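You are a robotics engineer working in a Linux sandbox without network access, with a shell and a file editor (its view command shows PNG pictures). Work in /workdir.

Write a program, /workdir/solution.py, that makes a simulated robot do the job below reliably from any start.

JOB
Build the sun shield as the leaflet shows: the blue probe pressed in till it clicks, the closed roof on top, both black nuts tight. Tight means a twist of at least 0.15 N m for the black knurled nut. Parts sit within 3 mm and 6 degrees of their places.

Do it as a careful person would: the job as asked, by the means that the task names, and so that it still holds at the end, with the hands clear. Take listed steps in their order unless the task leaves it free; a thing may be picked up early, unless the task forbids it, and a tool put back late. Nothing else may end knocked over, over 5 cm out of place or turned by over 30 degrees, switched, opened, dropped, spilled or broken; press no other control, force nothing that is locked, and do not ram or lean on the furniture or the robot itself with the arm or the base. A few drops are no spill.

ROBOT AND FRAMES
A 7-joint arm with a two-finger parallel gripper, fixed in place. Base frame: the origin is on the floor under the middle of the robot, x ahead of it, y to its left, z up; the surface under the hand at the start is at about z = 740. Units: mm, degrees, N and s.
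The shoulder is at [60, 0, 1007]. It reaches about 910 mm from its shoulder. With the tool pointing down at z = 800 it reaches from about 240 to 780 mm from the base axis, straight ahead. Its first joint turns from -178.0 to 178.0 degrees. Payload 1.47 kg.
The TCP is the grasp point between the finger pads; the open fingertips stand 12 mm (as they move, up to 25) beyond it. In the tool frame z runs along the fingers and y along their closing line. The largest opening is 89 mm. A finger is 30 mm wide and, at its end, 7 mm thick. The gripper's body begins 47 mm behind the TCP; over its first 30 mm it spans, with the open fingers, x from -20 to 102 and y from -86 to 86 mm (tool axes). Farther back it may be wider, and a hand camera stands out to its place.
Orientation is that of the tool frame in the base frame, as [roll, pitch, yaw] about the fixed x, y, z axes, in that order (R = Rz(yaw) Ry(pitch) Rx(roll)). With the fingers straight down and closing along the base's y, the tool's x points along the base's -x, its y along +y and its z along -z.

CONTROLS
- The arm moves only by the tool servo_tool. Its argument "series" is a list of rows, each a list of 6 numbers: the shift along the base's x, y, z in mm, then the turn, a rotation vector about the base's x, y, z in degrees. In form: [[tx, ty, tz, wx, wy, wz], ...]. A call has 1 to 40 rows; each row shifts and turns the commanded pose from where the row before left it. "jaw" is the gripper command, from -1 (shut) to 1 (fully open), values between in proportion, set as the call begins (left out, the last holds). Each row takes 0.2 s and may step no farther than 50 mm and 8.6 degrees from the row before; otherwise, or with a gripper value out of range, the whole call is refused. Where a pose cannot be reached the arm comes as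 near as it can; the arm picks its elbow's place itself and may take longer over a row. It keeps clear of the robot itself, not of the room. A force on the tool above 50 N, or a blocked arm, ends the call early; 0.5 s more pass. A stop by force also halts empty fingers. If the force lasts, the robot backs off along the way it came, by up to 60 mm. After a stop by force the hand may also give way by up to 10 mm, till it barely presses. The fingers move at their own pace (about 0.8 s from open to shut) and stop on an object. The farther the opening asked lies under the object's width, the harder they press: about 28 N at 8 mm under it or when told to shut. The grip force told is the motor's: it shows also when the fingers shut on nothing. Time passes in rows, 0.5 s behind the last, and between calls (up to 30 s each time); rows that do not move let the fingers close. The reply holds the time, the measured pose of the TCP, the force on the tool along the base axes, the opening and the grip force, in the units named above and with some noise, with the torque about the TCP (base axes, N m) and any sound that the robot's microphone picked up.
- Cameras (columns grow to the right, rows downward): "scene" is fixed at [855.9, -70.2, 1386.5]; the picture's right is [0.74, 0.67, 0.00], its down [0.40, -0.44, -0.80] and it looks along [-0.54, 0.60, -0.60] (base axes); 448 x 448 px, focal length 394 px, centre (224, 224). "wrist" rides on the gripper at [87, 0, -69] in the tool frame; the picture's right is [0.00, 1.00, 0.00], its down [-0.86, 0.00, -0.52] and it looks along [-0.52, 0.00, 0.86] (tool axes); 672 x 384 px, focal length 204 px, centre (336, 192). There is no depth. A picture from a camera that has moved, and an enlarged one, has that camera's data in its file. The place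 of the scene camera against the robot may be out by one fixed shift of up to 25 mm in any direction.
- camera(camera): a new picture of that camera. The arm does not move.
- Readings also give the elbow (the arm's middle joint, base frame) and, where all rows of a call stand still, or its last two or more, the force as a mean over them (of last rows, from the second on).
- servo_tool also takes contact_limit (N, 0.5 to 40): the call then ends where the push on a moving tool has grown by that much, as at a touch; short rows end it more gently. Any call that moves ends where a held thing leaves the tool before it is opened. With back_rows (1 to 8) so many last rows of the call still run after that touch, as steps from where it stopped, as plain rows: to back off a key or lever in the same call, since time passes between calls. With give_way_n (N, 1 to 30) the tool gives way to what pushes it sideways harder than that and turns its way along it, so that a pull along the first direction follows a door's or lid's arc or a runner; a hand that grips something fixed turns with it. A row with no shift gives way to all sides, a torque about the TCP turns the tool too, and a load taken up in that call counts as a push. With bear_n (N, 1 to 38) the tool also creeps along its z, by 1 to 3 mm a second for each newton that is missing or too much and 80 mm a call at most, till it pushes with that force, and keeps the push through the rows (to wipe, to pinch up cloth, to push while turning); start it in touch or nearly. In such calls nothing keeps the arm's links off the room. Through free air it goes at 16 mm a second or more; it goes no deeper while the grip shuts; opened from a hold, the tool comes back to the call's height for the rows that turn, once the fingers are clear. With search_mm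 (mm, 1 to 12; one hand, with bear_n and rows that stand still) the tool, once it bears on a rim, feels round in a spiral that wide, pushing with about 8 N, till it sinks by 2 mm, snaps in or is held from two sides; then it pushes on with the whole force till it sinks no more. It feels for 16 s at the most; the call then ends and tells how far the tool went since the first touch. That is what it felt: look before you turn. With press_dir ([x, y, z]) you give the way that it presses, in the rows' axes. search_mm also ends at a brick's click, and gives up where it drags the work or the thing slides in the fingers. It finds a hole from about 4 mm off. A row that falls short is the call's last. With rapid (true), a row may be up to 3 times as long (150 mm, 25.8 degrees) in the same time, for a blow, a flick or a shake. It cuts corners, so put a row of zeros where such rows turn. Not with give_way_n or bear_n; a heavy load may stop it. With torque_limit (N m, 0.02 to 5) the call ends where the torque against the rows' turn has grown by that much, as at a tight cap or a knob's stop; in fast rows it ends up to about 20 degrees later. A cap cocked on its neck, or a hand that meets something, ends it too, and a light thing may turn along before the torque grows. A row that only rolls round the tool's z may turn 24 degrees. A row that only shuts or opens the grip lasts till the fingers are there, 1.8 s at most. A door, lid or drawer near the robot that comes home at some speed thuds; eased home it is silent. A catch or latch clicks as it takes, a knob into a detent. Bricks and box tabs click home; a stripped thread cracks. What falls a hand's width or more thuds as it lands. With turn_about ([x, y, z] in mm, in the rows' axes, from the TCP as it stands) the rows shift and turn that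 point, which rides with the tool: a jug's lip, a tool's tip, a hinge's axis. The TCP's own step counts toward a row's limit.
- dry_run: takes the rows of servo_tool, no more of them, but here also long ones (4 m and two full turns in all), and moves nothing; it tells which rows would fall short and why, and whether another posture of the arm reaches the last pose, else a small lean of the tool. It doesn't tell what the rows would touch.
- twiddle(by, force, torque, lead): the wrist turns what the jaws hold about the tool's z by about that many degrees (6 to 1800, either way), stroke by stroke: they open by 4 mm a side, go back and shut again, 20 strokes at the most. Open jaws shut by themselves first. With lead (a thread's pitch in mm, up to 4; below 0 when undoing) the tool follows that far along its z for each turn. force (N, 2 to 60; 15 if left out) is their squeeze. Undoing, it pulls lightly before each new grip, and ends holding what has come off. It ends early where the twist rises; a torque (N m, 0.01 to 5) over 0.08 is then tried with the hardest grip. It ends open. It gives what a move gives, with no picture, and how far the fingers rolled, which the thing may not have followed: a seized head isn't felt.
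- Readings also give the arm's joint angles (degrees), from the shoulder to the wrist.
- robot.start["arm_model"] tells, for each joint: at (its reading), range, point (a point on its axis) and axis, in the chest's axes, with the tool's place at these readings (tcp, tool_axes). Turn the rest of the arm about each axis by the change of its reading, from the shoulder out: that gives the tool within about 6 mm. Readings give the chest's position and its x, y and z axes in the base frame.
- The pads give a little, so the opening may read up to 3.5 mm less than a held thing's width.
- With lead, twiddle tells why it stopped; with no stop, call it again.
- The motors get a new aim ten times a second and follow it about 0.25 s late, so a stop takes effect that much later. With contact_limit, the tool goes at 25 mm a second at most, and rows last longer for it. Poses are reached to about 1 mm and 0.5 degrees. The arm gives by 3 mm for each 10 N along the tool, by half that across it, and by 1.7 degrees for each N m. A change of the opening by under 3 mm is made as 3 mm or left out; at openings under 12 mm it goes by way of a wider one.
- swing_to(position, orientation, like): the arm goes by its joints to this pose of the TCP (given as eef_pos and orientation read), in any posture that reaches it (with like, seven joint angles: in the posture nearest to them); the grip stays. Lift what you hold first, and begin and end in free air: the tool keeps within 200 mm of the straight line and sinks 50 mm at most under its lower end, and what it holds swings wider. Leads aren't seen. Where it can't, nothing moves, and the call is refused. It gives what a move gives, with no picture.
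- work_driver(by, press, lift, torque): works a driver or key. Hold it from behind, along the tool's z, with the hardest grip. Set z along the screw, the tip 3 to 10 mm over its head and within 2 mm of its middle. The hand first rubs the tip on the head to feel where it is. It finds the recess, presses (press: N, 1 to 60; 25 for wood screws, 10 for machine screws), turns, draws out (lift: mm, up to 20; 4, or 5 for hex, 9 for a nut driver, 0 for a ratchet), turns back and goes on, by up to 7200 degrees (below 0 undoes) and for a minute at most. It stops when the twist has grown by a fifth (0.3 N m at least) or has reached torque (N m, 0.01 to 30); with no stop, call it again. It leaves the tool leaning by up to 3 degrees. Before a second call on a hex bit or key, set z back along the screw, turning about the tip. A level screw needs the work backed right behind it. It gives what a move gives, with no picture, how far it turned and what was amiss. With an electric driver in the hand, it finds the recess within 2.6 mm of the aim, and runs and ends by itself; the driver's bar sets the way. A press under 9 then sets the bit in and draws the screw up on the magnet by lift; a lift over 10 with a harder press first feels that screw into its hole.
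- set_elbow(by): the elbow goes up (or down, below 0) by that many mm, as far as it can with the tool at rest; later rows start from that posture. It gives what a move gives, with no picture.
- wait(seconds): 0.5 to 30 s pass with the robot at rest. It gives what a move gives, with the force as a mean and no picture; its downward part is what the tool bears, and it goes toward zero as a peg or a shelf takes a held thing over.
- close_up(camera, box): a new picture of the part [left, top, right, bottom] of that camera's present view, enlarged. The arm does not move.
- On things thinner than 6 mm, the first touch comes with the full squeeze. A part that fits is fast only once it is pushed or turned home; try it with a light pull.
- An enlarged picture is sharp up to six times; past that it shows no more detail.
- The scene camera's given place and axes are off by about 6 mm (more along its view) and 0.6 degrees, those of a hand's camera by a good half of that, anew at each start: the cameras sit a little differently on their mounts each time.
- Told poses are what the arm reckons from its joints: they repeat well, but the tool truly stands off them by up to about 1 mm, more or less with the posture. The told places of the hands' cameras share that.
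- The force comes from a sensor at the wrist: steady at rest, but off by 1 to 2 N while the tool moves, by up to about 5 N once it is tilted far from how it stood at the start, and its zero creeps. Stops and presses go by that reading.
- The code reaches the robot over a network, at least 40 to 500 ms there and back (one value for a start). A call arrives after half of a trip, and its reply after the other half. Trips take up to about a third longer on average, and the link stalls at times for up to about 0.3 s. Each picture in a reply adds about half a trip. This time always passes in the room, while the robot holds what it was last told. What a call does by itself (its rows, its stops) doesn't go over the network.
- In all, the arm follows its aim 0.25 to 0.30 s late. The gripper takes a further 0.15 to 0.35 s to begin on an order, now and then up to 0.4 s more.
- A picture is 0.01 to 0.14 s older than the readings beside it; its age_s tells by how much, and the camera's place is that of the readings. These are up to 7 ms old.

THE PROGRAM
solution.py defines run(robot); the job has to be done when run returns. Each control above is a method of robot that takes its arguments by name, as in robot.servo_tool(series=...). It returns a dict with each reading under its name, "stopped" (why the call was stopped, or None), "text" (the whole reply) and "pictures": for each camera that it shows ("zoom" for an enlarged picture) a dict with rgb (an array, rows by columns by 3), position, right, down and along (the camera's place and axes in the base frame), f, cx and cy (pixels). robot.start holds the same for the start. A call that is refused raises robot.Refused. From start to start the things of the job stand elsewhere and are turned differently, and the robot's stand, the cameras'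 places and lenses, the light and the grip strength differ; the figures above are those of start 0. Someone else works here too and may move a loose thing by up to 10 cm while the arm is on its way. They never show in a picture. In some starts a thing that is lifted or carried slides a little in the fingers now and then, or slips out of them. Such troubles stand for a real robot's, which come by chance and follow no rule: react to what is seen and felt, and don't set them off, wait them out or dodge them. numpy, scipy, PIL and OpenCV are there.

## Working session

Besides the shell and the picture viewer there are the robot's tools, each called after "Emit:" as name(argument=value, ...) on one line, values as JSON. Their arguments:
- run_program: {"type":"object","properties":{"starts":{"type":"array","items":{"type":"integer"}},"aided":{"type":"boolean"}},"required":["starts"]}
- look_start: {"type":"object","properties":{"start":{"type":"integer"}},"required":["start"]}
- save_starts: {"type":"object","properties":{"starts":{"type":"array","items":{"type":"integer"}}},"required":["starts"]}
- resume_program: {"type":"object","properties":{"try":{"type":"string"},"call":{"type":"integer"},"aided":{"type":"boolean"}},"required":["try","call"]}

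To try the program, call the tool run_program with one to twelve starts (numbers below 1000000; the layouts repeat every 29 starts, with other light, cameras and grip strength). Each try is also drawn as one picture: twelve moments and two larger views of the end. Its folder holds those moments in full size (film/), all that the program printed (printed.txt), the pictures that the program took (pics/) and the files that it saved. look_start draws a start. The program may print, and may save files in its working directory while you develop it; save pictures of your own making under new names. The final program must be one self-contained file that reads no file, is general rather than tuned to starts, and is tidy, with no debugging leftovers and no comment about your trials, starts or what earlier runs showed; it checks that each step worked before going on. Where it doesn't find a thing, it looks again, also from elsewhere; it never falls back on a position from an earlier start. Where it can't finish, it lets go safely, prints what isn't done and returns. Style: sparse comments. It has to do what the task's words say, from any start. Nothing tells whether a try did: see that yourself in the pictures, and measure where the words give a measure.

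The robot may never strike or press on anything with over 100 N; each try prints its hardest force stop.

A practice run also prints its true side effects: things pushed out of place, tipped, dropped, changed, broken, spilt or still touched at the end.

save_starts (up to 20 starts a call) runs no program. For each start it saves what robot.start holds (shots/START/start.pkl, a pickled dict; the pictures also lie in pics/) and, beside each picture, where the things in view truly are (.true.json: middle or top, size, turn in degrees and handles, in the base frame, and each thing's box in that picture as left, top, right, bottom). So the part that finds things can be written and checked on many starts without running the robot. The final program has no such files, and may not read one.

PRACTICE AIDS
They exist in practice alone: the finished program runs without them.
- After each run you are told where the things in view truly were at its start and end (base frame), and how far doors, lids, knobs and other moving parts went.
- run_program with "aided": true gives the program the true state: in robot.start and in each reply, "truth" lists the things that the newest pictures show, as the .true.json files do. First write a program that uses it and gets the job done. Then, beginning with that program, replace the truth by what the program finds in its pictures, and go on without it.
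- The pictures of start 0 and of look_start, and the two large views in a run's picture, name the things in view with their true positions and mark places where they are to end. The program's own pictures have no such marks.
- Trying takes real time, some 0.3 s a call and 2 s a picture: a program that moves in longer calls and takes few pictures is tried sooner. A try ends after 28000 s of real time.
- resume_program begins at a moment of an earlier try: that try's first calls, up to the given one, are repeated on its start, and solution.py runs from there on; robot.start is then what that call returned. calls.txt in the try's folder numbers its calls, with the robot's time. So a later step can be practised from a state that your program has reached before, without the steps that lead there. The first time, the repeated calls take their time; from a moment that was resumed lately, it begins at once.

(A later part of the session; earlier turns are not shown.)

Emit:
run_program(starts=[149,150,151], aided=true)

```text
start 149: the program ran to its end; ended at 1148 s after 522 calls; force stops 0; side effects: none; picture: runs/033_start149/film.png
truly, at the start (base frame, mm): white louvre ring middle [154.0, 549.0, 749.0], turned 116.0 degrees; white louvre ring middle [282.0, 622.0, 749.0], turned 169.0 degrees; white louvre ring middle [312.0, 385.0, 749.0], turned -136.0 degrees; white shield roof middle [502.0, 590.0, 749.0], turned -134.0 degrees; blue air probe middle [238.0, 509.0, 747.0], turned -120.0 degrees; black knurled nut middle [349.0, 305.0, 747.0], turned 117.0 degrees; black knurled nut middle [475.0, 422.0, 747.0], turned 11.0 degrees
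truly, at the end (base frame, mm): white louvre ring middle [382.0, 495.0, 831.0], turned 133.0 degrees; white louvre ring middle [382.0, 495.0, 813.0], turned -47.0 degrees; white louvre ring middle [382.0, 495.0, 795.0], turned -47.0 degrees; white shield roof middle [382.0, 495.0, 849.0], turned -47.0 degrees; black knurled nut middle [361.0, 517.0, 865.0], turned 66.0 degrees; black knurled nut middle [402.0, 472.0, 865.0], turned 28.0 degrees; shield stand middle [382.0, 494.0, 805.0], turned -47.0 degrees; wooden probe holder middle [397.0, 331.0, 747.0], turned -45.0 degrees; scrap tray middle [293.0, 824.0, 754.0], turned -45.0 degrees; shield leaflet middle [645.0, 769.0, 873.0], turned -43.0 degrees
Trouble with the first ring: the ring has moved.
Trouble with the roof: it slipped out of the fingers.
The sun shield is built.

start 150: the program ran to its end; ended at 929 s after 434 calls; force stops 0; side effects: none; picture: runs/033_start150/film.png
truly, at the start (base frame, mm): white louvre ring middle [207.0, 510.0, 749.0], turned -42.0 degrees; white louvre ring middle [315.0, 550.0, 749.0], turned 57.0 degrees; white louvre ring middle [307.0, 330.0, 749.0], turned -44.0 degrees; white shield roof middle [479.0, 520.0, 749.0], turned 38.0 degrees; blue air probe middle [547.0, 332.0, 747.0], turned -21.0 degrees; black knurled nut middle [269.0, 433.0, 747.0], turned -58.0 degrees; black knurled nut middle [524.0, 290.0, 747.0], turned 140.0 degrees; shield stand middle [419.0, 387.0, 805.0], turned -45.0 degrees; wooden probe holder middle [433.0, 225.0, 747.0], turned -45.0 degrees; scrap tray middle [329.0, 718.0, 754.0], turned -45.0 degrees
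truly, at the end (base frame, mm): white louvre ring middle [418.0, 389.0, 831.0], turned -46.0 degrees; white louvre ring middle [418.0, 389.0, 813.0], turned 134.0 degrees; white louvre ring middle [418.0, 388.0, 795.0], turned -46.0 degrees; white shield roof middle [418.0, 389.0, 849.0], turned 134.0 degrees; black knurled nut middle [397.0, 409.0, 865.0], turned -131.0 degrees; black knurled nut middle [439.0, 366.0, 865.0], turned 111.0 degrees; shield stand middle [418.0, 388.0, 805.0], turned -46.0 degrees; wooden probe holder middle [433.0, 225.0, 747.0], turned -45.0 degrees; shield leaflet middle [665.0, 651.0, 873.0], turned -49.0 degrees; scrap tray middle [329.0, 718.0, 754.0], turned -45.0 degrees
The sun shield is built.

start 151: the program ran to its end; ended at 1111 s after 445 calls; force stops 0; side effects: none; picture: runs/033_start151/film.png
truly, at the start (base frame, mm): white louvre ring middle [395.0, 248.0, 749.0], turned 111.0 degrees; white louvre ring middle [578.0, 457.0, 749.0], turned 139.0 degrees; white louvre ring middle [380.0, 446.0, 749.0], turned -94.0 degrees; white shield roof middle [691.0, 314.0, 749.0], turned 10.0 degrees; blue air probe middle [509.0, 73.0, 747.0], turned -1.0 degrees; black knurled nut middle [342.0, 356.0, 747.0], turned -28.0 degrees; black knurled nut middle [556.0, 222.0, 747.0], turned -61.0 degrees; shield stand middle [489.0, 317.0, 805.0], turned -45.0 degrees; wooden probe holder middle [503.0, 154.0, 747.0], turned -45.0 degrees; scrap tray middle [400.0, 647.0, 754.0], turned -45.0 degrees; shield leaflet middle [736.0, 573.0, 873.0], turned -44.0 degrees
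truly, at the end (base frame, mm): white louvre ring middle [489.0, 317.0, 795.0], turned -46.0 degrees; white louvre ring middle [489.0, 317.0, 813.0], turned 134.0 degrees; white louvre ring middle [489.0, 317.0, 831.0], turned 134.0 degrees; white shield roof middle [489.0, 317.0, 849.0], turned -46.0 degrees; black knurled nut middle [468.0, 338.0, 865.0], turned -83.0 degrees; black knurled nut middle [510.0, 295.0, 865.0], turned -10.0 degrees; shield stand middle [489.0, 317.0, 805.0], turned -46.0 degrees; wooden probe holder middle [503.0, 154.0, 747.0], turned -45.0 degrees; shield leaflet middle [736.0, 573.0, 873.0], turned -44.0 degrees; scrap tray middle [400.0, 647.0, 754.0], turned -45.0 degrees
The sun shield is built.
```

```bash
cd /workdir; for r in runs/033*; do echo $r; grep -E "route|put down|grip " $r/trace.txt | grep -v "F \[" ; done; grep -n -B12 -A25 "left the tool" runs/033_start149/trace.txt | cut -c1-260
```

```text
runs/033_start149
40.4 grip probe 15 False 20 21.1 60.40013788993626
69.8 put down [188.33 644.25 767.26] 1.7169651403072521
79.1 grip probe 15 True 0 3.4 -74.62471772798709
100.1 route [-243.46  -32.42   35.78] [-73.63 -67.67  48.  ] [  0.   0. 109.] 1865.409774532745
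170.5 grip ring 56 True 0 2.6 44.16107782701786
194.9 grip ring 56 True 0 0.2 42.492146062888274
214.4 route [  55.46 -122.58   29.08] [  55.46 -122.58   28.  ] [  0.   0. 159.] 1979.1682452898806
258.7 grip ring 56 True 0 1.8 -11.196325447896113
279.8 route [-162.91   18.85   28.77] [-109.08  -58.98   28.  ] [  0.   0. 159.] 1992.8994223512288
325.0 grip ring 56 True 0 0.8 116.37589860637799
345.2 route [-201.32 -123.54   29.29] [-105.69  -64.86   28.  ] [  0.   0. 159.] 1996.2592617190714
388.8 grip roof 56 False 32.0 32.2 45.80694321160062
425.2 put down [324.27 620.82 766.54] 1.3790977054068208
433.9 grip roof 56 True 0 0.5 45.749574136659305
453.7 route [-131.99   40.89   28.57] [-131.99   40.89   28.  ] [  0.   0. 159.] 1983.8172386337678
474.2 grip roof 56 True 0 1.5 135.1886123825093
494.2 route [-130.27   39.6    28.38] [-130.27   39.6    28.  ] [  0.   0. 159.] 1982.182776371331
531.7 grip nut 24 True 0 1.7 -30.00000000000003
552.9 route [114.71  14.42  28.6 ] [108.22  98.    28.  ] [ 30.   -0.4 159. ] 2002.8628372996204
842.7 grip nut 24 True 0 0.0 45.00000000000001
861.3 route [ 107.6  -158.42   29.19] [  82.03 -120.78   28.  ] [-30.   -0.4 159. ] 2030.822063528121
runs/033_start150
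37.0 grip probe 15 True 0 4.3 -21.058717018320483
55.4 high route
113.3 grip ring 56 True 0 1.8 135.93506805342867
132.3 route [ -37.35 -119.88   28.68] [ -37.35 -119.88   28.  ] [  0.   0. 159.] 1971.748416784215
170.5 grip ring 56 True 0 0.2 57.360194971115845
187.9 route [-187.7    41.51   29.27] [-187.7    41.51   28.  ] [  0.   0. 159.] 2037.2372551176447
227.7 grip ring 56 True 0 1.4 137.92550660715884
246.7 route [-235.57  -63.39   28.68] [-116.57   42.29   28.  ] [  0.   0. 159.] 2009.9552832063425
284.3 grip roof 56 True 0 0.3 37.88208796484994
302.2 route [-51.04 135.73  29.28] [-51.04 135.73  28.  ] [  0.   0. 159.] 1989.9934435075993
340.4 grip nut 24 True 0 0.0 29.999999999999996
358.3 route [143.5    5.6   29.37] [143.5   5.6  28. ] [ 30.   -0.4 159. ] 1969.062128733812
630.9 grip nut 24 True 0 0.1 59.99999999999999
647.1 route [-138.07  -74.45   29.27] [-138.07  -74.45   28.  ] [-30.   -0.4 159. ] 1986.6020755715629
runs/033_start151
50.2 grip probe 15 True 0 5.8 -0.9812494093557944
73.8 high route
146.0 grip ring 56 True 0 1.7 110.93707740348395
170.1 route [ -17.   -115.76   28.82] [  68.17 -135.86   28.  ] [  0.   0. 159.] 2083.1000942074234
228.9 grip ring 56 True 0 1.8 -40.75884222354992
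252.5 route [-37.12 161.39  29.02] [-92.08  83.05  28.  ] [  0.   0. 159.] 2002.5484038947739
301.8 grip ring 56 True 0 0.7 86.4502869989416
325.3 route [-167.95   13.33   29.21] [-167.95   13.33   28.  ] [  0.   0. 159.] 2012.9099658695443
378.2 grip roof 56 True 0 0.4 10.325049026719315
401.1 route [144.32 139.93  28.41] [ 23.42 121.77  28.  ] [  0.   0. 159.] 2000.579366304269
447.8 grip nut 24 True 0 1.7 -45.000000000000014
471.0 high route
786.4 grip nut 24 True 0 0.1 45.00000000000001
808.1 route [-133.02  -76.35   28.82] [-133.02  -76.35   28.  ] [-30.   -0.4 159. ] 1983.791437885853
341-256    pic 77 close<locate<pick
342-444.3 locate roof [319.49 616.71 740.83] [-0.67  0.28  0.  ] 1.0
343-257 446.9 servo feel<pick<fetch {'contact_limit': 5} [316.4, 612.6, 783.4] [-179.9, -0.2, 45.8] F [0.0, 0.5, 0.5] [-0.08, 0.0, 0.01] w 64.7 0.2 [69 50 -2 73  2 56 20] 
344-258    pic 78 close<locate<pick
345-446.9 locate roof [319.36 616.46 740.83] [-0.13 -0.25  0.  ] 1.0
346-259 449.4 servo feel<pick<fetch {'contact_limit': 5} [316.6, 613.0, 763.8] [-179.9, -0.2, 45.8] F [0.2, 0.2, 0.2] [-0.02, 0.04, 0.01] w 64.7 0.2 [69 52 -2 73  2 54 20] 
347-260    pic 79 close<locate<pick
348-449.4 locate roof [319.59 616.8  740.83] [0.23 0.34 0.  ] 0.9393939393939394
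349-261 452.0 servo hold_still<jaws<pick {'jaw': -1.0} [316.5, 612.9, 763.8] [-179.9, -0.2, 45.8] F [0.16, 0.23, 0.38] [-0.02, 0.05, 0.02] w 56.0 27.9 [69 52 -2 73  2 54 20] 
350-262 453.7 servo go<move<pick  [316.4, 613.0, 791.9] [-179.9, -0.2, 45.8] F [-0.2, 0.3, 0.0] [-0.05, -0.02, 0.01] w 56.0 27.6 [68 50 -2 73  2 57 21] 
351-453.7 route [-131.99   40.89   28.57] [-131.99   40.89   28.  ] [  0.   0. 159.] 1983.8172386337678
352-263 457.3 servo feel<<genexpr><glide {'contact_limit': 8} [322.9, 612.7, 791.6] [179.9, -0.1, 135.3] F [-0.2, 0.2, -0.2] [-0.02, -0.03, 0.01] w 56.0 27.7 [ 56  51  16  72 -14  59 -61] 
353:264 459.1 servo go<carry<stack  [322.8, 612.7, 860.1] [180.0, 0.0, 135.1] F [0.2, 0.3, 0.1] [-0.06, 0.03, 0.01] w 0.0 18.2 [ 56  47  17  68 -13  67 -62] ['stopped in row 4: the held thing left the tool; the commanded pose is now the measured one']
354-265 461.1 servo hold_still<jaws<release {'jaw': 0.46} [322.6, 612.7, 860.0] [180.0, 0.0, 135.1] F [0.14, 0.44, 0.34] [-0.05, 0.04, 0.01] w 64.7 0.0 [ 56  47  17  68 -13  67 -62] 
355-266 462.9 servo go<rise<travel  [322.4, 612.5, 946.0] [180.0, 0.0, 135.1] F [-0.4, 0.5, 0.8] [-0.07, -0.06, 0.02] w 64.7 0.1 [ 57  44  18  58 -12  79 -63] 
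356-267 465.4 swing swing<travel<view_stand  [439.8, 437.8, 966.9] [179.8, -4.0, 135.0] F [-0.4, 0.3, 0.6] [-0.03, -0.06, 0.0] w 64.7 0.0 [ 46  21   2  90   4  69 -88] 
357-268    pic 80 close<view_stand<shell_on
358-465.4 track [ 0.01 -0.13  0.  ] 1.0
359-465.4 seated? roof [ -0.2    0.27 -17.05] [ 0.16 -0.12 -0.05] 0.9015151515151515
360-269 468.1 swing swing<travel<view_stand  [440.1, 437.1, 967.3] [179.8, -4.0, 135.0] F [0.1, 0.3, 0.7] [-0.05, 0.01, 0.01] w 64.7 0.1 [ 46  21   2  90   4  69 -89] 
361-270    pic 81 close<view_stand<track_stand
362-468.1 track [0.12 0.16 0.  ] 1.0
363-468.1    top -0.060627512162085395 0.9090909090909091
364-271 471.4 swing swing<travel<look_down  [349.0, 442.3, 1071.8] [-179.9, -16.0, 56.8] F [0.0, 0.8, 0.0] [-0.1, 0.01, 0.0] w 64.7 0.1 [ 55  -3   2 108   0  59   0] 
365-272    pic 82 wide<candidates<search
366-273 474.2 swing swing<travel<look_down  [294.3, 558.4, 947.1] [-179.9, -15.9, 67.1] F [-0.3, 0.4, 0.0] [-0.04, -0.04, -0.01] w 64.7 0.2 [ 68  16  -1 105   0  43   0] 
367-274    pic 83 close<locate<search
368-474.2 locate roof [320.05 615.54 740.83] [-0.02 -0.77  0.  ] 1.0
369-275    pic 84 wide<search<fetch
370-474.2 grip roof 56 True 0 1.5 135.1886123825093
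371-276 476.1 servo hold_still<jaws<pick {'jaw': 0.46} [294.4, 558.6, 947.0] [-179.9, -16.1, 67.1] F [0.16, 0.78, -0.1] [-0.11, 0.02, 0.01] w 64.7 0.0 [ 68  16  -1 105   0  43   0] 
372-277 478.5 swing swing<travel<pick  [323.6, 612.2, 946.1] [180.0, -0.2, 135.2] F [0.1, -0.1, 0.2] [0.01, 0.02, 0.02] w 64.7 0.0 [ 65  43   3  58  -2  79 -68] 
373-278 484.9 servo feel<travel<pick {'contact_limit': 6} [323.4, 611.9, 808.2] [-180.0, -0.1, 135.1] F [-0.1, 0.4, 0.5] [-0.06, -0.01, 0.01] w 64.7 0.0 [ 64  49   4  71  -3  60 -67] 
374-279    pic 85 close<locate<pick
375-484.9 locate roof [319.49 615.27 740.83] [-0.56 -0.27  0.  ] 1.0
376-280 487.6 servo feel<pick<fetch {'contact_limit': 5} [323.0, 612.6, 783.7] [-180.0, -0.2, 135.1] F [0.0, 0.1, 0.6] [-0.02, 0.01, 0.02] w 64.7 0.2 [ 66  51   2  72  -1  57 -68] 
377-281    pic 86 close<locate<pick
378-487.6 locate roof [319.55 614.81 740.83] [ 0.06 -0.46  0.  ] 1.0
```

Emit:
run_program(starts=[152,153,154,155,156,174,175,176,177,178,179,180], aided=true)

```text
start 152: the program ran to its end; ended at 1034 s after 472 calls; force stops 0; side effects: none; picture: runs/034_start152/film.png
truly, at the start (base frame, mm): white louvre ring middle [489.0, 508.0, 749.0], turned 155.0 degrees; white louvre ring middle [192.0, 425.0, 749.0], turned 26.0 degrees; white louvre ring middle [274.0, 515.0, 749.0], turned -50.0 degrees; white shield roof middle [501.0, 363.0, 749.0], turned -40.0 degrees; blue air probe middle [608.0, 403.0, 747.0], turned 8.0 degrees; black knurled nut middle [347.0, 620.0, 747.0], turned 53.0 degrees; black knurled nut middle [524.0, 430.0, 747.0], turned 40.0 degrees; shield stand middle [383.0, 423.0, 805.0], turned -45.0 degrees
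truly, at the end (base frame, mm): white louvre ring middle [384.0, 423.0, 795.0], turned -45.0 degrees; white louvre ring middle [384.0, 424.0, 831.0], turned 135.0 degrees; white louvre ring middle [384.0, 423.0, 813.0], turned -44.0 degrees; white shield roof middle [384.0, 424.0, 849.0], turned 136.0 degrees; black knurled nut middle [362.0, 444.0, 865.0], turned -3.0 degrees; black knurled nut middle [405.0, 402.0, 865.0], turned -4.0 degrees; shield stand middle [383.0, 423.0, 805.0], turned -44.0 degrees; wooden probe holder middle [397.0, 260.0, 747.0], turned -45.0 degrees; scrap tray middle [293.0, 753.0, 754.0], turned -45.0 degrees; shield leaflet middle [648.0, 701.0, 873.0], turned -42.0 degrees
The sun shield is built.

start 153: the program ran to its end; ended at 575 s after 374 calls; force stops 0; side effects: none; picture: runs/034_start153/film.png
truly, at the start (base frame, mm): white louvre ring middle [283.0, 480.0, 749.0], turned -78.0 degrees; white louvre ring middle [584.0, 545.0, 749.0], turned 169.0 degrees; white louvre ring middle [331.0, 658.0, 749.0], turned 89.0 degrees; white shield roof middle [541.0, 407.0, 749.0], turned 157.0 degrees; blue air probe middle [644.0, 403.0, 747.0], turned -71.0 degrees; black knurled nut middle [552.0, 633.0, 747.0], turned -87.0 degrees; black knurled nut middle [561.0, 302.0, 747.0], turned 7.0 degrees
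truly, at the end (base frame, mm): white louvre ring middle [454.0, 494.0, 795.0], turned -45.0 degrees; white louvre ring middle [454.0, 493.0, 831.0], turned -45.0 degrees; white louvre ring middle [454.0, 494.0, 813.0], turned 135.0 degrees; white shield roof middle [454.0, 493.0, 849.0], turned -45.0 degrees; black knurled nut middle [535.0, 542.0, 747.0], turned -84.0 degrees; black knurled nut middle [561.0, 302.0, 747.0], turned 7.0 degrees; shield stand middle [454.0, 494.0, 805.0], turned -45.0 degrees; wooden probe holder middle [468.0, 331.0, 747.0], turned -45.0 degrees; shield leaflet middle [688.0, 747.0, 873.0], turned -41.0 degrees; scrap tray middle [364.0, 824.0, 754.0], turned -45.0 degrees
Trouble with the first nut: the nut has moved.
Trouble with the first nut: the nut lies out of reach.
Trouble with the first nut: the nut lies out of reach.
Trouble with the first nut: the nut lies out of reach.
Trouble with the first nut: the nut lies out of reach.
Trouble with the first nut: the nut lies out of reach.
Trouble with the first nut: the nut lies out of reach.
Trouble with the first nut: the nut lies out of reach.
Stopped, as too many attempts failed. Not done: the first nut, the second nut.

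start 154: the program ran to its end; ended at 4290 s after 1109 calls; force stops 0; side effects: none; picture: runs/034_start154/film.png
truly, at the start (base frame, mm): white louvre ring middle [193.0, 586.0, 749.0], turned 62.0 degrees; white louvre ring middle [348.0, 640.0, 749.0], turned 42.0 degrees; white louvre ring middle [529.0, 475.0, 749.0], turned 29.0 degrees; white shield roof middle [308.0, 373.0, 749.0], turned 84.0 degrees; blue air probe middle [463.0, 573.0, 747.0], turned 3.0 degrees; black knurled nut middle [444.0, 306.0, 747.0], turned -36.0 degrees; black knurled nut middle [489.0, 393.0, 747.0], turned -43.0 degrees; wooden probe holder middle [397.0, 331.0, 747.0], turned -45.0 degrees; shield stand middle [383.0, 494.0, 805.0], turned -45.0 degrees
truly, at the end (base frame, mm): white louvre ring middle [385.0, 495.0, 831.0], turned 133.0 degrees; white louvre ring middle [385.0, 495.0, 813.0], turned 133.0 degrees; white louvre ring middle [385.0, 494.0, 795.0], turned 133.0 degrees; white shield roof middle [385.0, 495.0, 849.0], turned 133.0 degrees; black knurled nut middle [365.0, 516.0, 865.0], turned -91.0 degrees; black knurled nut middle [405.0, 473.0, 865.0], turned -87.0 degrees; shield stand middle [385.0, 495.0, 805.0], turned -47.0 degrees; wooden probe holder middle [397.0, 331.0, 747.0], turned -45.0 degrees; scrap tray middle [293.0, 824.0, 754.0], turned -45.0 degrees; shield leaflet middle [634.0, 755.0, 873.0], turned -44.0 degrees
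Trouble with the probe: the probe stayed on the bench.
Trouble with the second nut: it slipped out of the fingers.
Trouble with the second nut: the nut does not get tight.
Trouble with the second nut: the nut does not get tight.
Trouble with the second nut: the nut does not get tight.
Trouble with the second nut: the nut does not get tight.
Trouble with the second nut: the nut does not get tight.
Trouble with the second nut: the nut does not get tight.
Trouble with the second nut: the nut does not get tight.
Stopped, as too many attempts failed. Not done: the second nut.

start 155: the program ran to its end; ended at 964 s after 481 calls; force stops 0; side effects: none; picture: runs/034_start155/film.png
truly, at the start (base frame, mm): white louvre ring middle [203.0, 457.0, 749.0], turned 141.0 degrees; white louvre ring middle [244.0, 309.0, 749.0], turned 92.0 degrees; white louvre ring middle [340.0, 551.0, 749.0], turned -131.0 degrees; white shield roof middle [449.0, 480.0, 749.0], turned 126.0 degrees; blue air probe middle [447.0, 260.0, 747.0], turned 140.0 degrees; black knurled nut middle [509.0, 318.0, 747.0], turned -101.0 degrees; black knurled nut middle [460.0, 338.0, 747.0], turned 143.0 degrees; shield stand middle [348.0, 387.0, 805.0], turned -45.0 degrees; wooden probe holder middle [362.0, 225.0, 747.0], turned -45.0 degrees
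truly, at the end (base frame, mm): white louvre ring middle [347.0, 389.0, 813.0], turned 134.0 degrees; white louvre ring middle [347.0, 389.0, 795.0], turned 134.0 degrees; white louvre ring middle [347.0, 389.0, 831.0], turned -46.0 degrees; white shield roof middle [347.0, 389.0, 849.0], turned 134.0 degrees; black knurled nut middle [326.0, 410.0, 865.0], turned -143.0 degrees; black knurled nut middle [368.0, 367.0, 865.0], turned 88.0 degrees; shield stand middle [347.0, 388.0, 805.0], turned -45.0 degrees; wooden probe holder middle [362.0, 225.0, 747.0], turned -45.0 degrees; scrap tray middle [258.0, 718.0, 754.0], turned -45.0 degrees; shield leaflet middle [616.0, 665.0, 873.0], turned -45.0 degrees
Trouble with the probe: it slipped out of the fingers.
Trouble with the second ring: it slipped out of the fingers.
The sun shield is built.

start 156: the program ran to its end; ended at 922 s after 441 calls; force stops 0; side effects: none; picture: runs/034_start156/film.png
truly, at the start (base frame, mm): white louvre ring middle [290.0, 303.0, 749.0], turned 135.0 degrees; white louvre ring middle [268.0, 583.0, 749.0], turned 54.0 degrees; white louvre ring middle [208.0, 409.0, 749.0], turned 16.0 degrees; white shield roof middle [568.0, 335.0, 749.0], turned -11.0 degrees; blue air probe middle [351.0, 324.0, 747.0], turned 147.0 degrees; black knurled nut middle [489.0, 170.0, 747.0], turned 172.0 degrees; black knurled nut middle [310.0, 461.0, 747.0], turned -66.0 degrees; wooden probe holder middle [433.0, 225.0, 747.0], turned -45.0 degrees; shield stand middle [419.0, 387.0, 805.0], turned -45.0 degrees
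truly, at the end (base frame, mm): white louvre ring middle [419.0, 388.0, 795.0], turned 136.0 degrees; white louvre ring middle [418.0, 388.0, 813.0], turned 136.0 degrees; white louvre ring middle [418.0, 388.0, 831.0], turned 136.0 degrees; white shield roof middle [418.0, 388.0, 849.0], turned 136.0 degrees; black knurled nut middle [397.0, 409.0, 865.0], turned 129.0 degrees; black knurled nut middle [440.0, 367.0, 865.0], turned -126.0 degrees; shield stand middle [418.0, 388.0, 805.0], turned -44.0 degrees; wooden probe holder middle [433.0, 225.0, 747.0], turned -45.0 degrees; scrap tray middle [329.0, 718.0, 754.0], turned -45.0 degrees; shield leaflet middle [685.0, 667.0, 873.0], turned -43.0 degrees
Trouble with the second ring: the ring has moved.
The sun shield is built.

start 174: the program ran to its end; ended at 904 s after 463 calls; force stops 0; side effects: none; picture: runs/034_start174/film.png
truly, at the start (base frame, mm): white louvre ring middle [195.0, 510.0, 749.0], turned 85.0 degrees; white louvre ring middle [402.0, 599.0, 749.0], turned 79.0 degrees; white louvre ring middle [517.0, 552.0, 749.0], turned -158.0 degrees; white shield roof middle [622.0, 389.0, 749.0], turned -67.0 degrees; blue air probe middle [417.0, 307.0, 747.0], turned 98.0 degrees; black knurled nut middle [255.0, 412.0, 747.0], turned -58.0 degrees; black knurled nut middle [504.0, 341.0, 747.0], turned 129.0 degrees; wooden probe holder middle [468.0, 260.0, 747.0], turned -45.0 degrees; shield stand middle [454.0, 423.0, 805.0], turned -45.0 degrees
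truly, at the end (base frame, mm): white louvre ring middle [454.0, 423.0, 831.0], turned 134.0 degrees; white louvre ring middle [454.0, 423.0, 813.0], turned 134.0 degrees; white louvre ring middle [454.0, 423.0, 795.0], turned -46.0 degrees; white shield roof middle [454.0, 423.0, 849.0], turned -46.0 degrees; black knurled nut middle [433.0, 444.0, 865.0], turned -119.0 degrees; black knurled nut middle [475.0, 401.0, 865.0], turned 61.0 degrees; shield stand middle [454.0, 423.0, 805.0], turned -46.0 degrees; wooden probe holder middle [468.0, 260.0, 747.0], turned -45.0 degrees; shield leaflet middle [707.0, 684.0, 873.0], turned -42.0 degrees; scrap tray middle [364.0, 753.0, 754.0], turned -45.0 degrees
The sun shield is built.

start 175: the program ran to its end; ended at 963 s after 461 calls; force stops 0; side effects: none; picture: runs/034_start175/film.png
truly, at the start (base frame, mm): white louvre ring middle [211.0, 359.0, 749.0], turned -71.0 degrees; white louvre ring middle [292.0, 587.0, 749.0], turned -5.0 degrees; white louvre ring middle [453.0, 534.0, 749.0], turned -106.0 degrees; white shield roof middle [480.0, 380.0, 749.0], turned -175.0 degrees; blue air probe middle [386.0, 338.0, 747.0], turned 167.0 degrees; black knurled nut middle [380.0, 238.0, 747.0], turned 150.0 degrees; black knurled nut middle [440.0, 295.0, 747.0], turned -71.0 degrees; wooden probe holder middle [327.0, 260.0, 747.0], turned -45.0 degrees; shield stand middle [313.0, 423.0, 805.0], turned -45.0 degrees
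truly, at the end (base frame, mm): white louvre ring middle [313.0, 423.0, 795.0], turned -44.0 degrees; white louvre ring middle [313.0, 424.0, 813.0], turned 137.0 degrees; white louvre ring middle [313.0, 424.0, 831.0], turned -43.0 degrees; white shield roof middle [313.0, 424.0, 849.0], turned -43.0 degrees; black knurled nut middle [290.0, 444.0, 865.0], turned 118.0 degrees; black knurled nut middle [334.0, 403.0, 865.0], turned -126.0 degrees; shield stand middle [312.0, 424.0, 805.0], turned -43.0 degrees; wooden probe holder middle [327.0, 260.0, 747.0], turned -45.0 degrees; shield leaflet middle [570.0, 688.0, 873.0], turned -48.0 degrees; scrap tray middle [223.0, 753.0, 754.0], turned -45.0 degrees
Trouble with the probe: the probe has moved.
The sun shield is built.

start 176: the program ran to its end; ended at 930 s after 432 calls; force stops 0; side effects: none; picture: runs/034_start176/film.png
truly, at the start (base frame, mm): white louvre ring middle [140.0, 420.0, 749.0], turned 149.0 degrees; white louvre ring middle [180.0, 601.0, 749.0], turned 70.0 degrees; white louvre ring middle [450.0, 487.0, 749.0], turned 133.0 degrees; white shield roof middle [214.0, 306.0, 749.0], turned 105.0 degrees; blue air probe middle [458.0, 304.0, 747.0], turned 105.0 degrees; black knurled nut middle [224.0, 503.0, 747.0], turned -131.0 degrees; black knurled nut middle [397.0, 223.0, 747.0], turned -155.0 degrees; shield stand middle [313.0, 423.0, 805.0], turned -45.0 degrees; scrap tray middle [223.0, 753.0, 754.0], turned -45.0 degrees; black clamp knob middle [106.0, 870.0, 849.0], turned -45.0 degrees; orange battery cover middle [106.0, 870.0, 829.0], turned -45.0 degrees; green cell middle [106.0, 846.0, 790.0], turned -45.0 degrees
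truly, at the end (base frame, mm): white louvre ring middle [312.0, 423.0, 813.0], turned 135.0 degrees; white louvre ring middle [311.0, 424.0, 831.0], turned 135.0 degrees; white louvre ring middle [311.0, 423.0, 795.0], turned 135.0 degrees; white shield roof middle [311.0, 424.0, 849.0], turned 135.0 degrees; black knurled nut middle [333.0, 402.0, 865.0], turned 106.0 degrees; black knurled nut middle [291.0, 444.0, 865.0], turned 156.0 degrees; shield stand middle [312.0, 423.0, 805.0], turned -45.0 degrees; wooden probe holder middle [327.0, 260.0, 747.0], turned -45.0 degrees; shield leaflet middle [550.0, 691.0, 873.0], turned -46.0 degrees; scrap tray middle [223.0, 753.0, 754.0], turned -45.0 degrees
The sun shield is built.

start 177: the program ran to its end; ended at 1037 s after 501 calls; force stops 0; side effects: none; picture: runs/034_start177/film.png
truly, at the start (base frame, mm): white louvre ring middle [265.0, 482.0, 749.0], turned -65.0 degrees; white louvre ring middle [357.0, 550.0, 749.0], turned -41.0 degrees; white louvre ring middle [453.0, 593.0, 749.0], turned 117.0 degrees; white shield roof middle [634.0, 423.0, 749.0], turned -164.0 degrees; blue air probe middle [428.0, 283.0, 747.0], turned 40.0 degrees; black knurled nut middle [387.0, 356.0, 747.0], turned -77.0 degrees; black knurled nut middle [586.0, 538.0, 747.0], turned 85.0 degrees
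truly, at the end (base frame, mm): white louvre ring middle [454.0, 423.0, 831.0], turned -45.0 degrees; white louvre ring middle [453.0, 423.0, 795.0], turned -45.0 degrees; white louvre ring middle [454.0, 422.0, 813.0], turned 135.0 degrees; white shield roof middle [454.0, 423.0, 849.0], turned -45.0 degrees; black knurled nut middle [475.0, 402.0, 865.0], turned 76.0 degrees; black knurled nut middle [432.0, 444.0, 865.0], turned -9.0 degrees; shield stand middle [454.0, 423.0, 805.0], turned -45.0 degrees; wooden probe holder middle [467.0, 261.0, 747.0], turned -45.0 degrees; shield leaflet middle [696.0, 683.0, 873.0], turned -51.0 degrees; scrap tray middle [364.0, 753.0, 754.0], turned -45.0 degrees
Trouble with the probe: it slipped out of the fingers.
The sun shield is built.

start 178: the program ran to its end; ended at 965 s after 487 calls; force stops 0; side effects: none; picture: runs/034_start178/film.png
truly, at the start (base frame, mm): white louvre ring middle [154.0, 549.0, 749.0], turned 116.0 degrees; white louvre ring middle [282.0, 622.0, 749.0], turned 169.0 degrees; white louvre ring middle [312.0, 385.0, 749.0], turned -136.0 degrees; white shield roof middle [502.0, 590.0, 749.0], turned -134.0 degrees; blue air probe middle [238.0, 509.0, 747.0], turned -120.0 degrees; black knurled nut middle [349.0, 305.0, 747.0], turned 117.0 degrees; black knurled nut middle [475.0, 422.0, 747.0], turned 11.0 degrees; wooden probe holder middle [397.0, 331.0, 747.0], turned -45.0 degrees; shield stand middle [383.0, 494.0, 805.0], turned -45.0 degrees
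truly, at the end (base frame, mm): white louvre ring middle [381.0, 495.0, 831.0], turned 133.0 degrees; white louvre ring middle [381.0, 495.0, 813.0], turned -47.0 degrees; white louvre ring middle [382.0, 494.0, 795.0], turned -47.0 degrees; white shield roof middle [382.0, 495.0, 849.0], turned -47.0 degrees; black knurled nut middle [361.0, 516.0, 865.0], turned 71.0 degrees; black knurled nut middle [402.0, 473.0, 865.0], turned 35.0 degrees; shield stand middle [382.0, 494.0, 805.0], turned -47.0 degrees; wooden probe holder middle [397.0, 331.0, 747.0], turned -45.0 degrees; scrap tray middle [293.0, 824.0, 754.0], turned -45.0 degrees; shield leaflet middle [645.0, 769.0, 873.0], turned -43.0 degrees
Trouble with the second ring: it slipped out of the fingers.
Trouble with the roof: it slipped out of the fingers.
The sun shield is built.

start 179: the program ran to its end; ended at 1169 s after 537 calls; force stops 0; side effects: none; picture: runs/034_start179/film.png
truly, at the start (base frame, mm): white louvre ring middle [207.0, 510.0, 749.0], turned -42.0 degrees; white louvre ring middle [315.0, 550.0, 749.0], turned 57.0 degrees; white louvre ring middle [307.0, 330.0, 749.0], turned -44.0 degrees; white shield roof middle [479.0, 520.0, 749.0], turned 38.0 degrees; blue air probe middle [547.0, 332.0, 747.0], turned -21.0 degrees; black knurled nut middle [269.0, 433.0, 747.0], turned -58.0 degrees; black knurled nut middle [524.0, 290.0, 747.0], turned 140.0 degrees; black clamp knob middle [212.0, 834.0, 849.0], turned -45.0 degrees; orange battery cover middle [212.0, 834.0, 829.0], turned -45.0 degrees; green cell middle [212.0, 810.0, 790.0], turned -45.0 degrees; burnt cell middle [188.0, 834.0, 790.0], turned -45.0 degrees; green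 cell middle [236.0, 834.0, 790.0], turned -45.0 degrees; scrap tray middle [329.0, 718.0, 754.0], turned -45.0 degrees; field battery base middle [212.0, 834.0, 797.0], turned -45.0 degrees
truly, at the end (base frame, mm): white louvre ring middle [418.0, 389.0, 831.0], turned 136.0 degrees; white louvre ring middle [419.0, 388.0, 813.0], turned 136.0 degrees; white louvre ring middle [418.0, 389.0, 795.0], turned -44.0 degrees; white shield roof middle [418.0, 389.0, 849.0], turned 136.0 degrees; black knurled nut middle [397.0, 409.0, 865.0], turned -145.0 degrees; black knurled nut middle [440.0, 367.0, 865.0], turned 94.0 degrees; shield stand middle [419.0, 388.0, 805.0], turned -44.0 degrees; wooden probe holder middle [433.0, 225.0, 747.0], turned -45.0 degrees; shield leaflet middle [665.0, 651.0, 873.0], turned -49.0 degrees; scrap tray middle [329.0, 718.0, 754.0], turned -45.0 degrees
Trouble with the third ring: it slipped out of the fingers.
Trouble with the roof: it slipped out of the fingers.
Trouble with the first nut: it slipped out of the fingers.
Trouble with the second nut: it slipped out of the fingers.
The sun shield is built.

start 180: the program ran to its end; ended at 988 s after 453 calls; force stops 0; side effects: none; picture: runs/034_start180/film.png
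truly, at the start (base frame, mm): white louvre ring middle [395.0, 248.0, 749.0], turned 111.0 degrees; white louvre ring middle [578.0, 457.0, 749.0], turned 139.0 degrees; white louvre ring middle [380.0, 446.0, 749.0], turned -94.0 degrees; white shield roof middle [691.0, 314.0, 749.0], turned 10.0 degrees; blue air probe middle [509.0, 73.0, 747.0], turned -1.0 degrees; black knurled nut middle [342.0, 356.0, 747.0], turned -28.0 degrees; black knurled nut middle [556.0, 222.0, 747.0], turned -61.0 degrees; shield stand middle [489.0, 317.0, 805.0], turned -45.0 degrees; wooden probe holder middle [503.0, 154.0, 747.0], turned -45.0 degrees
truly, at the end (base frame, mm): white louvre ring middle [490.0, 317.0, 795.0], turned -45.0 degrees; white louvre ring middle [490.0, 317.0, 813.0], turned 135.0 degrees; white louvre ring middle [490.0, 317.0, 831.0], turned 135.0 degrees; white shield roof middle [489.0, 318.0, 849.0], turned -45.0 degrees; black knurled nut middle [468.0, 338.0, 865.0], turned -75.0 degrees; black knurled nut middle [510.0, 296.0, 865.0], turned -22.0 degrees; shield stand middle [489.0, 317.0, 805.0], turned -45.0 degrees; wooden probe holder middle [503.0, 154.0, 747.0], turned -45.0 degrees; shield leaflet middle [736.0, 573.0, 873.0], turned -44.0 degrees; scrap tray middle [400.0, 647.0, 754.0], turned -45.0 degrees
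The sun shield is built.
```

```bash
cd /workdir; grep -n -A70 "grip nut" runs/034_start153/trace.txt | cut -c1-230 | head -90
```

```text
370:447.5 grip nut 24 True 22 22.4 59.99999999999999
371-279 451.4 servo hold_still<jaws<pick {'jaw': -0.26} [511.4, 580.9, 945.0] [179.9, -16.0, 52.3] F [0.85, -0.03, 0.41] [-0.02, 0.16, 0.02] w 32.7 0.0 [52 45  0 61  0 59  0] 
372-280 452.8 swing swing<travel<pick  [544.4, 621.5, 944.9] [-179.8, -21.9, 60.1] F [1.2, -0.1, 0.8] [0.01, 0.16, 0.03] w 32.7 0.0 [50 58  3 40  1 60 -9] 
373-281 458.7 servo feel<travel<pick {'contact_limit': 6} [552.1, 632.6, 815.2] [180.0, -22.2, 60.2] F [0.9, -0.2, 0.7] [0.0, 0.15, 0.04] w 32.7 0.1 [ 50  68   3  43   1  47 -10] 
374-282    pic 81 close<locate<pick
375-458.7 locate nut [551.92 632.12 739.69] [0.01 0.45 0.  ] 1.0
376-283 461.0 servo feel<pick<fetch {'contact_limit': 5} [552.1, 632.7, 789.2] [-180.0, -22.1, 60.1] F [1.1, 0.0, 0.6] [-0.02, 0.18, 0.04] w 32.7 0.1 [ 50  71   3  43   1  45 -10] 
377-284    pic 82 close<locate<pick
378-461.0 locate nut [549.97 630.1  739.69] [-1.96 -2.02  0.  ] 0.13
379-285 462.9 servo go<rise<travel  [552.1, 632.8, 813.2] [-180.0, -22.1, 60.1] F [1.0, 0.1, 0.7] [-0.04, 0.16, 0.04] w 32.7 0.0 [ 50  69   3  43   1  47 -10] 
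380-286 465.5 servo go<rise<travel  [545.2, 623.5, 943.3] [-180.0, -22.1, 60.1] F [1.0, 0.0, 0.6] [-0.02, 0.17, 0.03] w 32.7 0.1 [50 59  4 39  0 60 -9] 
381-287 467.7 swing swing<travel<view_stand  [393.8, 433.5, 961.7] [179.9, -4.3, 45.0] F [0.4, -0.1, 0.4] [0.0, 0.09, 0.0] w 32.7 0.1 [ 51  12   1 104  -1  60   8] 
382-288    pic 83 close<view_stand<track_stand
383-467.7 track [-0.26  0.04  0.  ] 1.0
384-467.7    top -0.016856102355774283 0.8939393939393939
385-289 470.3 swing swing<travel<nut_on  [488.6, 485.7, 949.0] [-179.9, 0.0, 44.9] F [0.2, -0.2, 0.2] [0.03, 0.04, -0.01] w 32.7 0.0 [48 38  1 67  0 75  4] 
386-290    pic 84 close<see_nut<nut_on
387-470.3 nut [ 29.94  -0.2  132.  ] [ 0.02 -0.05  0.  ] 0.29
388-291 473.0 swing swing<travel<view_stand  [393.7, 433.7, 962.4] [179.8, -3.9, 45.0] F [0.5, -0.1, 0.2] [0.02, 0.09, 0.0] w 32.7 0.0 [ 51  12   2 104  -1  60   8] 
389-292    pic 85 close<view_stand<track_stand
390-473.0 track [ 0.13 -0.01  0.  ] 1.0
391-473.0    top -0.0004916608036751313 0.8712121212121212
392-293 474.3 swing swing<travel<look_down  [412.9, 441.1, 1066.6] [-180.0, -16.0, 51.6] F [0.6, -0.7, -0.2] [0.1, 0.09, 0.02] w 32.7 0.0 [ 48   4   3 101   0  59   0] 
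393-294    pic 86 wide<candidates<search
394-295 476.8 swing swing<travel<look_down  [493.4, 489.2, 943.9] [-180.0, -15.7, 48.7] F [0.9, -0.3, 0.3] [0.05, 0.12, 0.01] w 32.7 0.1 [46 26  2 92 -1 47  0] 
395-296    pic 87 close<locate<search
396-476.8 locate nut [536.26 537.96 739.69] [-0.36 -0.15  0.  ] 0.86
397-297    pic 88 wide<search<fetch
398-298 479.2 swing swing<travel<view_stand  [394.1, 433.7, 962.3] [-180.0, -4.2, 44.9] F [0.3, -0.3, 0.4] [0.04, 0.06, -0.01] w 32.7 0.0 [ 49  12   4 104  -2  60   8] 
399-299    pic 89 close<view_stand<track_stand
400-479.2 track [ 0.12 -0.07  0.  ] 1.0
401-479.2    top -0.029971703546266326 0.8636363636363636
402-300 481.0 swing swing<travel<nut_on  [489.4, 485.0, 949.1] [-179.8, 0.0, 44.9] F [0.3, -0.2, 0.2] [0.02, 0.05, -0.01] w 32.7 0.0 [47 38  3 67 -2 76  4] 
403-301    pic 90 close<see_nut<nut_on
404-481.0 nut [ 30.37  -0.22 131.53] [ 0.05 -0.01 -0.  ] 0.3
405-302 482.9 swing swing<travel<view_stand  [394.4, 433.2, 961.7] [-180.0, -4.0, 45.0] F [0.5, -0.2, 0.4] [0.02, 0.09, 0.0] w 32.7 0.0 [ 48  12   4 104  -2  60   8] 
406-303    pic 91 close<view_stand<track_stand
407-482.9 track [-0.35 -0.05  0.  ] 1.0
408-482.9    top -0.020161292796842645 0.8787878787878788
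409-304 485.0 swing swing<travel<look_down  [411.3, 441.0, 1064.6] [179.9, -16.1, 51.5] F [0.8, -0.2, 0.4] [0.01, 0.13, 0.02] w 32.7 0.0 [ 46   4   5 101   0  59   0] 
410-305    pic 92 wide<candidates<search
411-306 487.2 swing swing<travel<look_down  [492.3, 489.1, 942.4] [179.9, -15.6, 48.8] F [0.6, 0.1, 0.2] [-0.03, 0.11, 0.02] w 32.7 0.2 [48 26  1 92  0 47  0] 
412-307    pic 93 close<locate<search
413-487.2 locate nut [536.34 537.54 739.69] [-0.04 -0.64  0.  ] 0.99
414-308    pic 94 wide<search<fetch
415-487.2 drag [536.34 537.54 739.69] [ 0.77 -0.64  0.  ]
416-309 491.3 servo hold_still<jaws<drag {'jaw': -1.0} [492.4, 489.4, 944.4] [179.9, -15.8, 48.3] F [0.75, -0.18, 0.37] [0.02, 0.13, 0.02] w 0.0 21.6 [48 25  1 92 -1 47  1] 
417-310 494.1 swing swing<travel<drag  [545.6, 527.3, 944.5] [179.8, -44.8, 120.1] F [1.5, -1.3, 0.3] [0.1, 0.13, 0.04] w 0.0 21.6 [ 33  51   4  56  44  74 -98] 
418-311 499.8 servo feel<travel<drag {'contact_limit': 6} [544.8, 527.4, 822.4] [179.9, -44.8, 119.9] F [1.5, -1.2, 0.3] [0.09, 0.12, 0.05] w 0.0 22.0 [  33   58    4   61   47   65 -108] 
419-312 503.7 servo feel<drag<fetch {'contact_limit': 3} [545.3, 527.9, 780.9] [179.9, -44.8, 119.9] F [1.3, -1.1, 0.8] [0.09, 0.11, 0.04] w 0.0 21.3 [  33   63    5   60   47   62 -110] ["stopped in row 15: the force on the tool 
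420-313 509.1 servo drag<fetch<set_nut {'bear_n': 4, 'press_dir': [0, 0, -1]} [574.7, 502.2, 767.0] [179.7, -45.2, 120.2] F [0.1, 0.6, 3.8] [0.17, 0.18, 0.05] w 0.0 22.0 [  30   68    5   52   46   66 -110] 
421-314 511.6 servo go<rise<travel  [575.5, 501.2, 942.8] [179.8, -44.9, 120.1] F [1.7, -1.3, 0.2] [0.11, 0.15, 0.06] w 0.0 21.8 [ 29  55   6  49  41  78 -98] 
422-315 514.4 swing swing<travel<look_down  [411.4, 441.3, 1065.7] [179.9, -16.1, 51.5] F [0.8, -0.1, 0.1] [0.01, 0.16, 0.03] w 0.0 21.6 [ 51   4   1 101   0  59   0] 
423-316    pic 95 wide<candidates<search
424-317 516.6 swing swing<travel<look_down  [491.5, 491.5, 944.7] [180.0, -15.5, 48.9] F [1.2, -0.2, 0.2] [0.04, 0.2, 0.04] w 0.0 21.5 [48 26  0 91  0 48  0] 
425-318    pic 96 close<locate<search
426-516.6 locate nut [534.8  540.51 739.69] [-0.58 -0.68  0.  ] 0.86
427-319    pic 97 wide<search<fetch
428-320 519.3 swing swing<travel<view_stand  [392.9, 433.9, 961.9] [179.9, -4.2, 45.2] F [0.5, -0.5, 0.2] [0.07, 0.08, 0.0] w 0.0 21.6 [ 51  12   2 104  -1  60   8] 
429-321    pic 98 close<view_stand<track_stand
430-519.3 track [ 0.18 -0.01  0.  ] 1.0
431-519.3    top -0.03442498527988391 0.8636363636363636
432-322 521.3 swing swing<travel<nut_on  [488.6, 486.0, 949.2] [-179.9, 0.0, 44.8] F [0.4, -0.3, 0.3] [0.04, 0.06, 0.0] w 0.0 22.0 [48 38  1 67  0 76  4] 
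433-323    pic 99 close<see_nut<nut_on
434-521.3 nut [ 30.16  -0.09 120.64] [0.01 0.01 0.  ] 0.19
435-324 523.2 swing swing<travel<view_stand  [393.8, 433.4, 962.5] [180.0, -3.9, 44.8] F [0.4, -0.5, 0.3] [0.07, 0.07, 0.0] w 0.0 21.2 [ 50  12   2 104  -1  60   8] 
436-325    pic 100 close<view_stand<track_stand
437-523.2 track [-0.15  0.03  0.  ] 1.0
438-523.2    top -0.03369318260266141 0.8787878787878788
439-326 525.3 swing swing<travel<look_down  [412.2, 441.6, 1065.1] [-179.8, -15.8, 51.4] F [0.8, -0.3, 0.3] [0.04, 0.13, 0.03] w 0.0 21.6 [ 48   4   3 101   0  59   0] 
440-327    pic 101 wide<candidates<search
```

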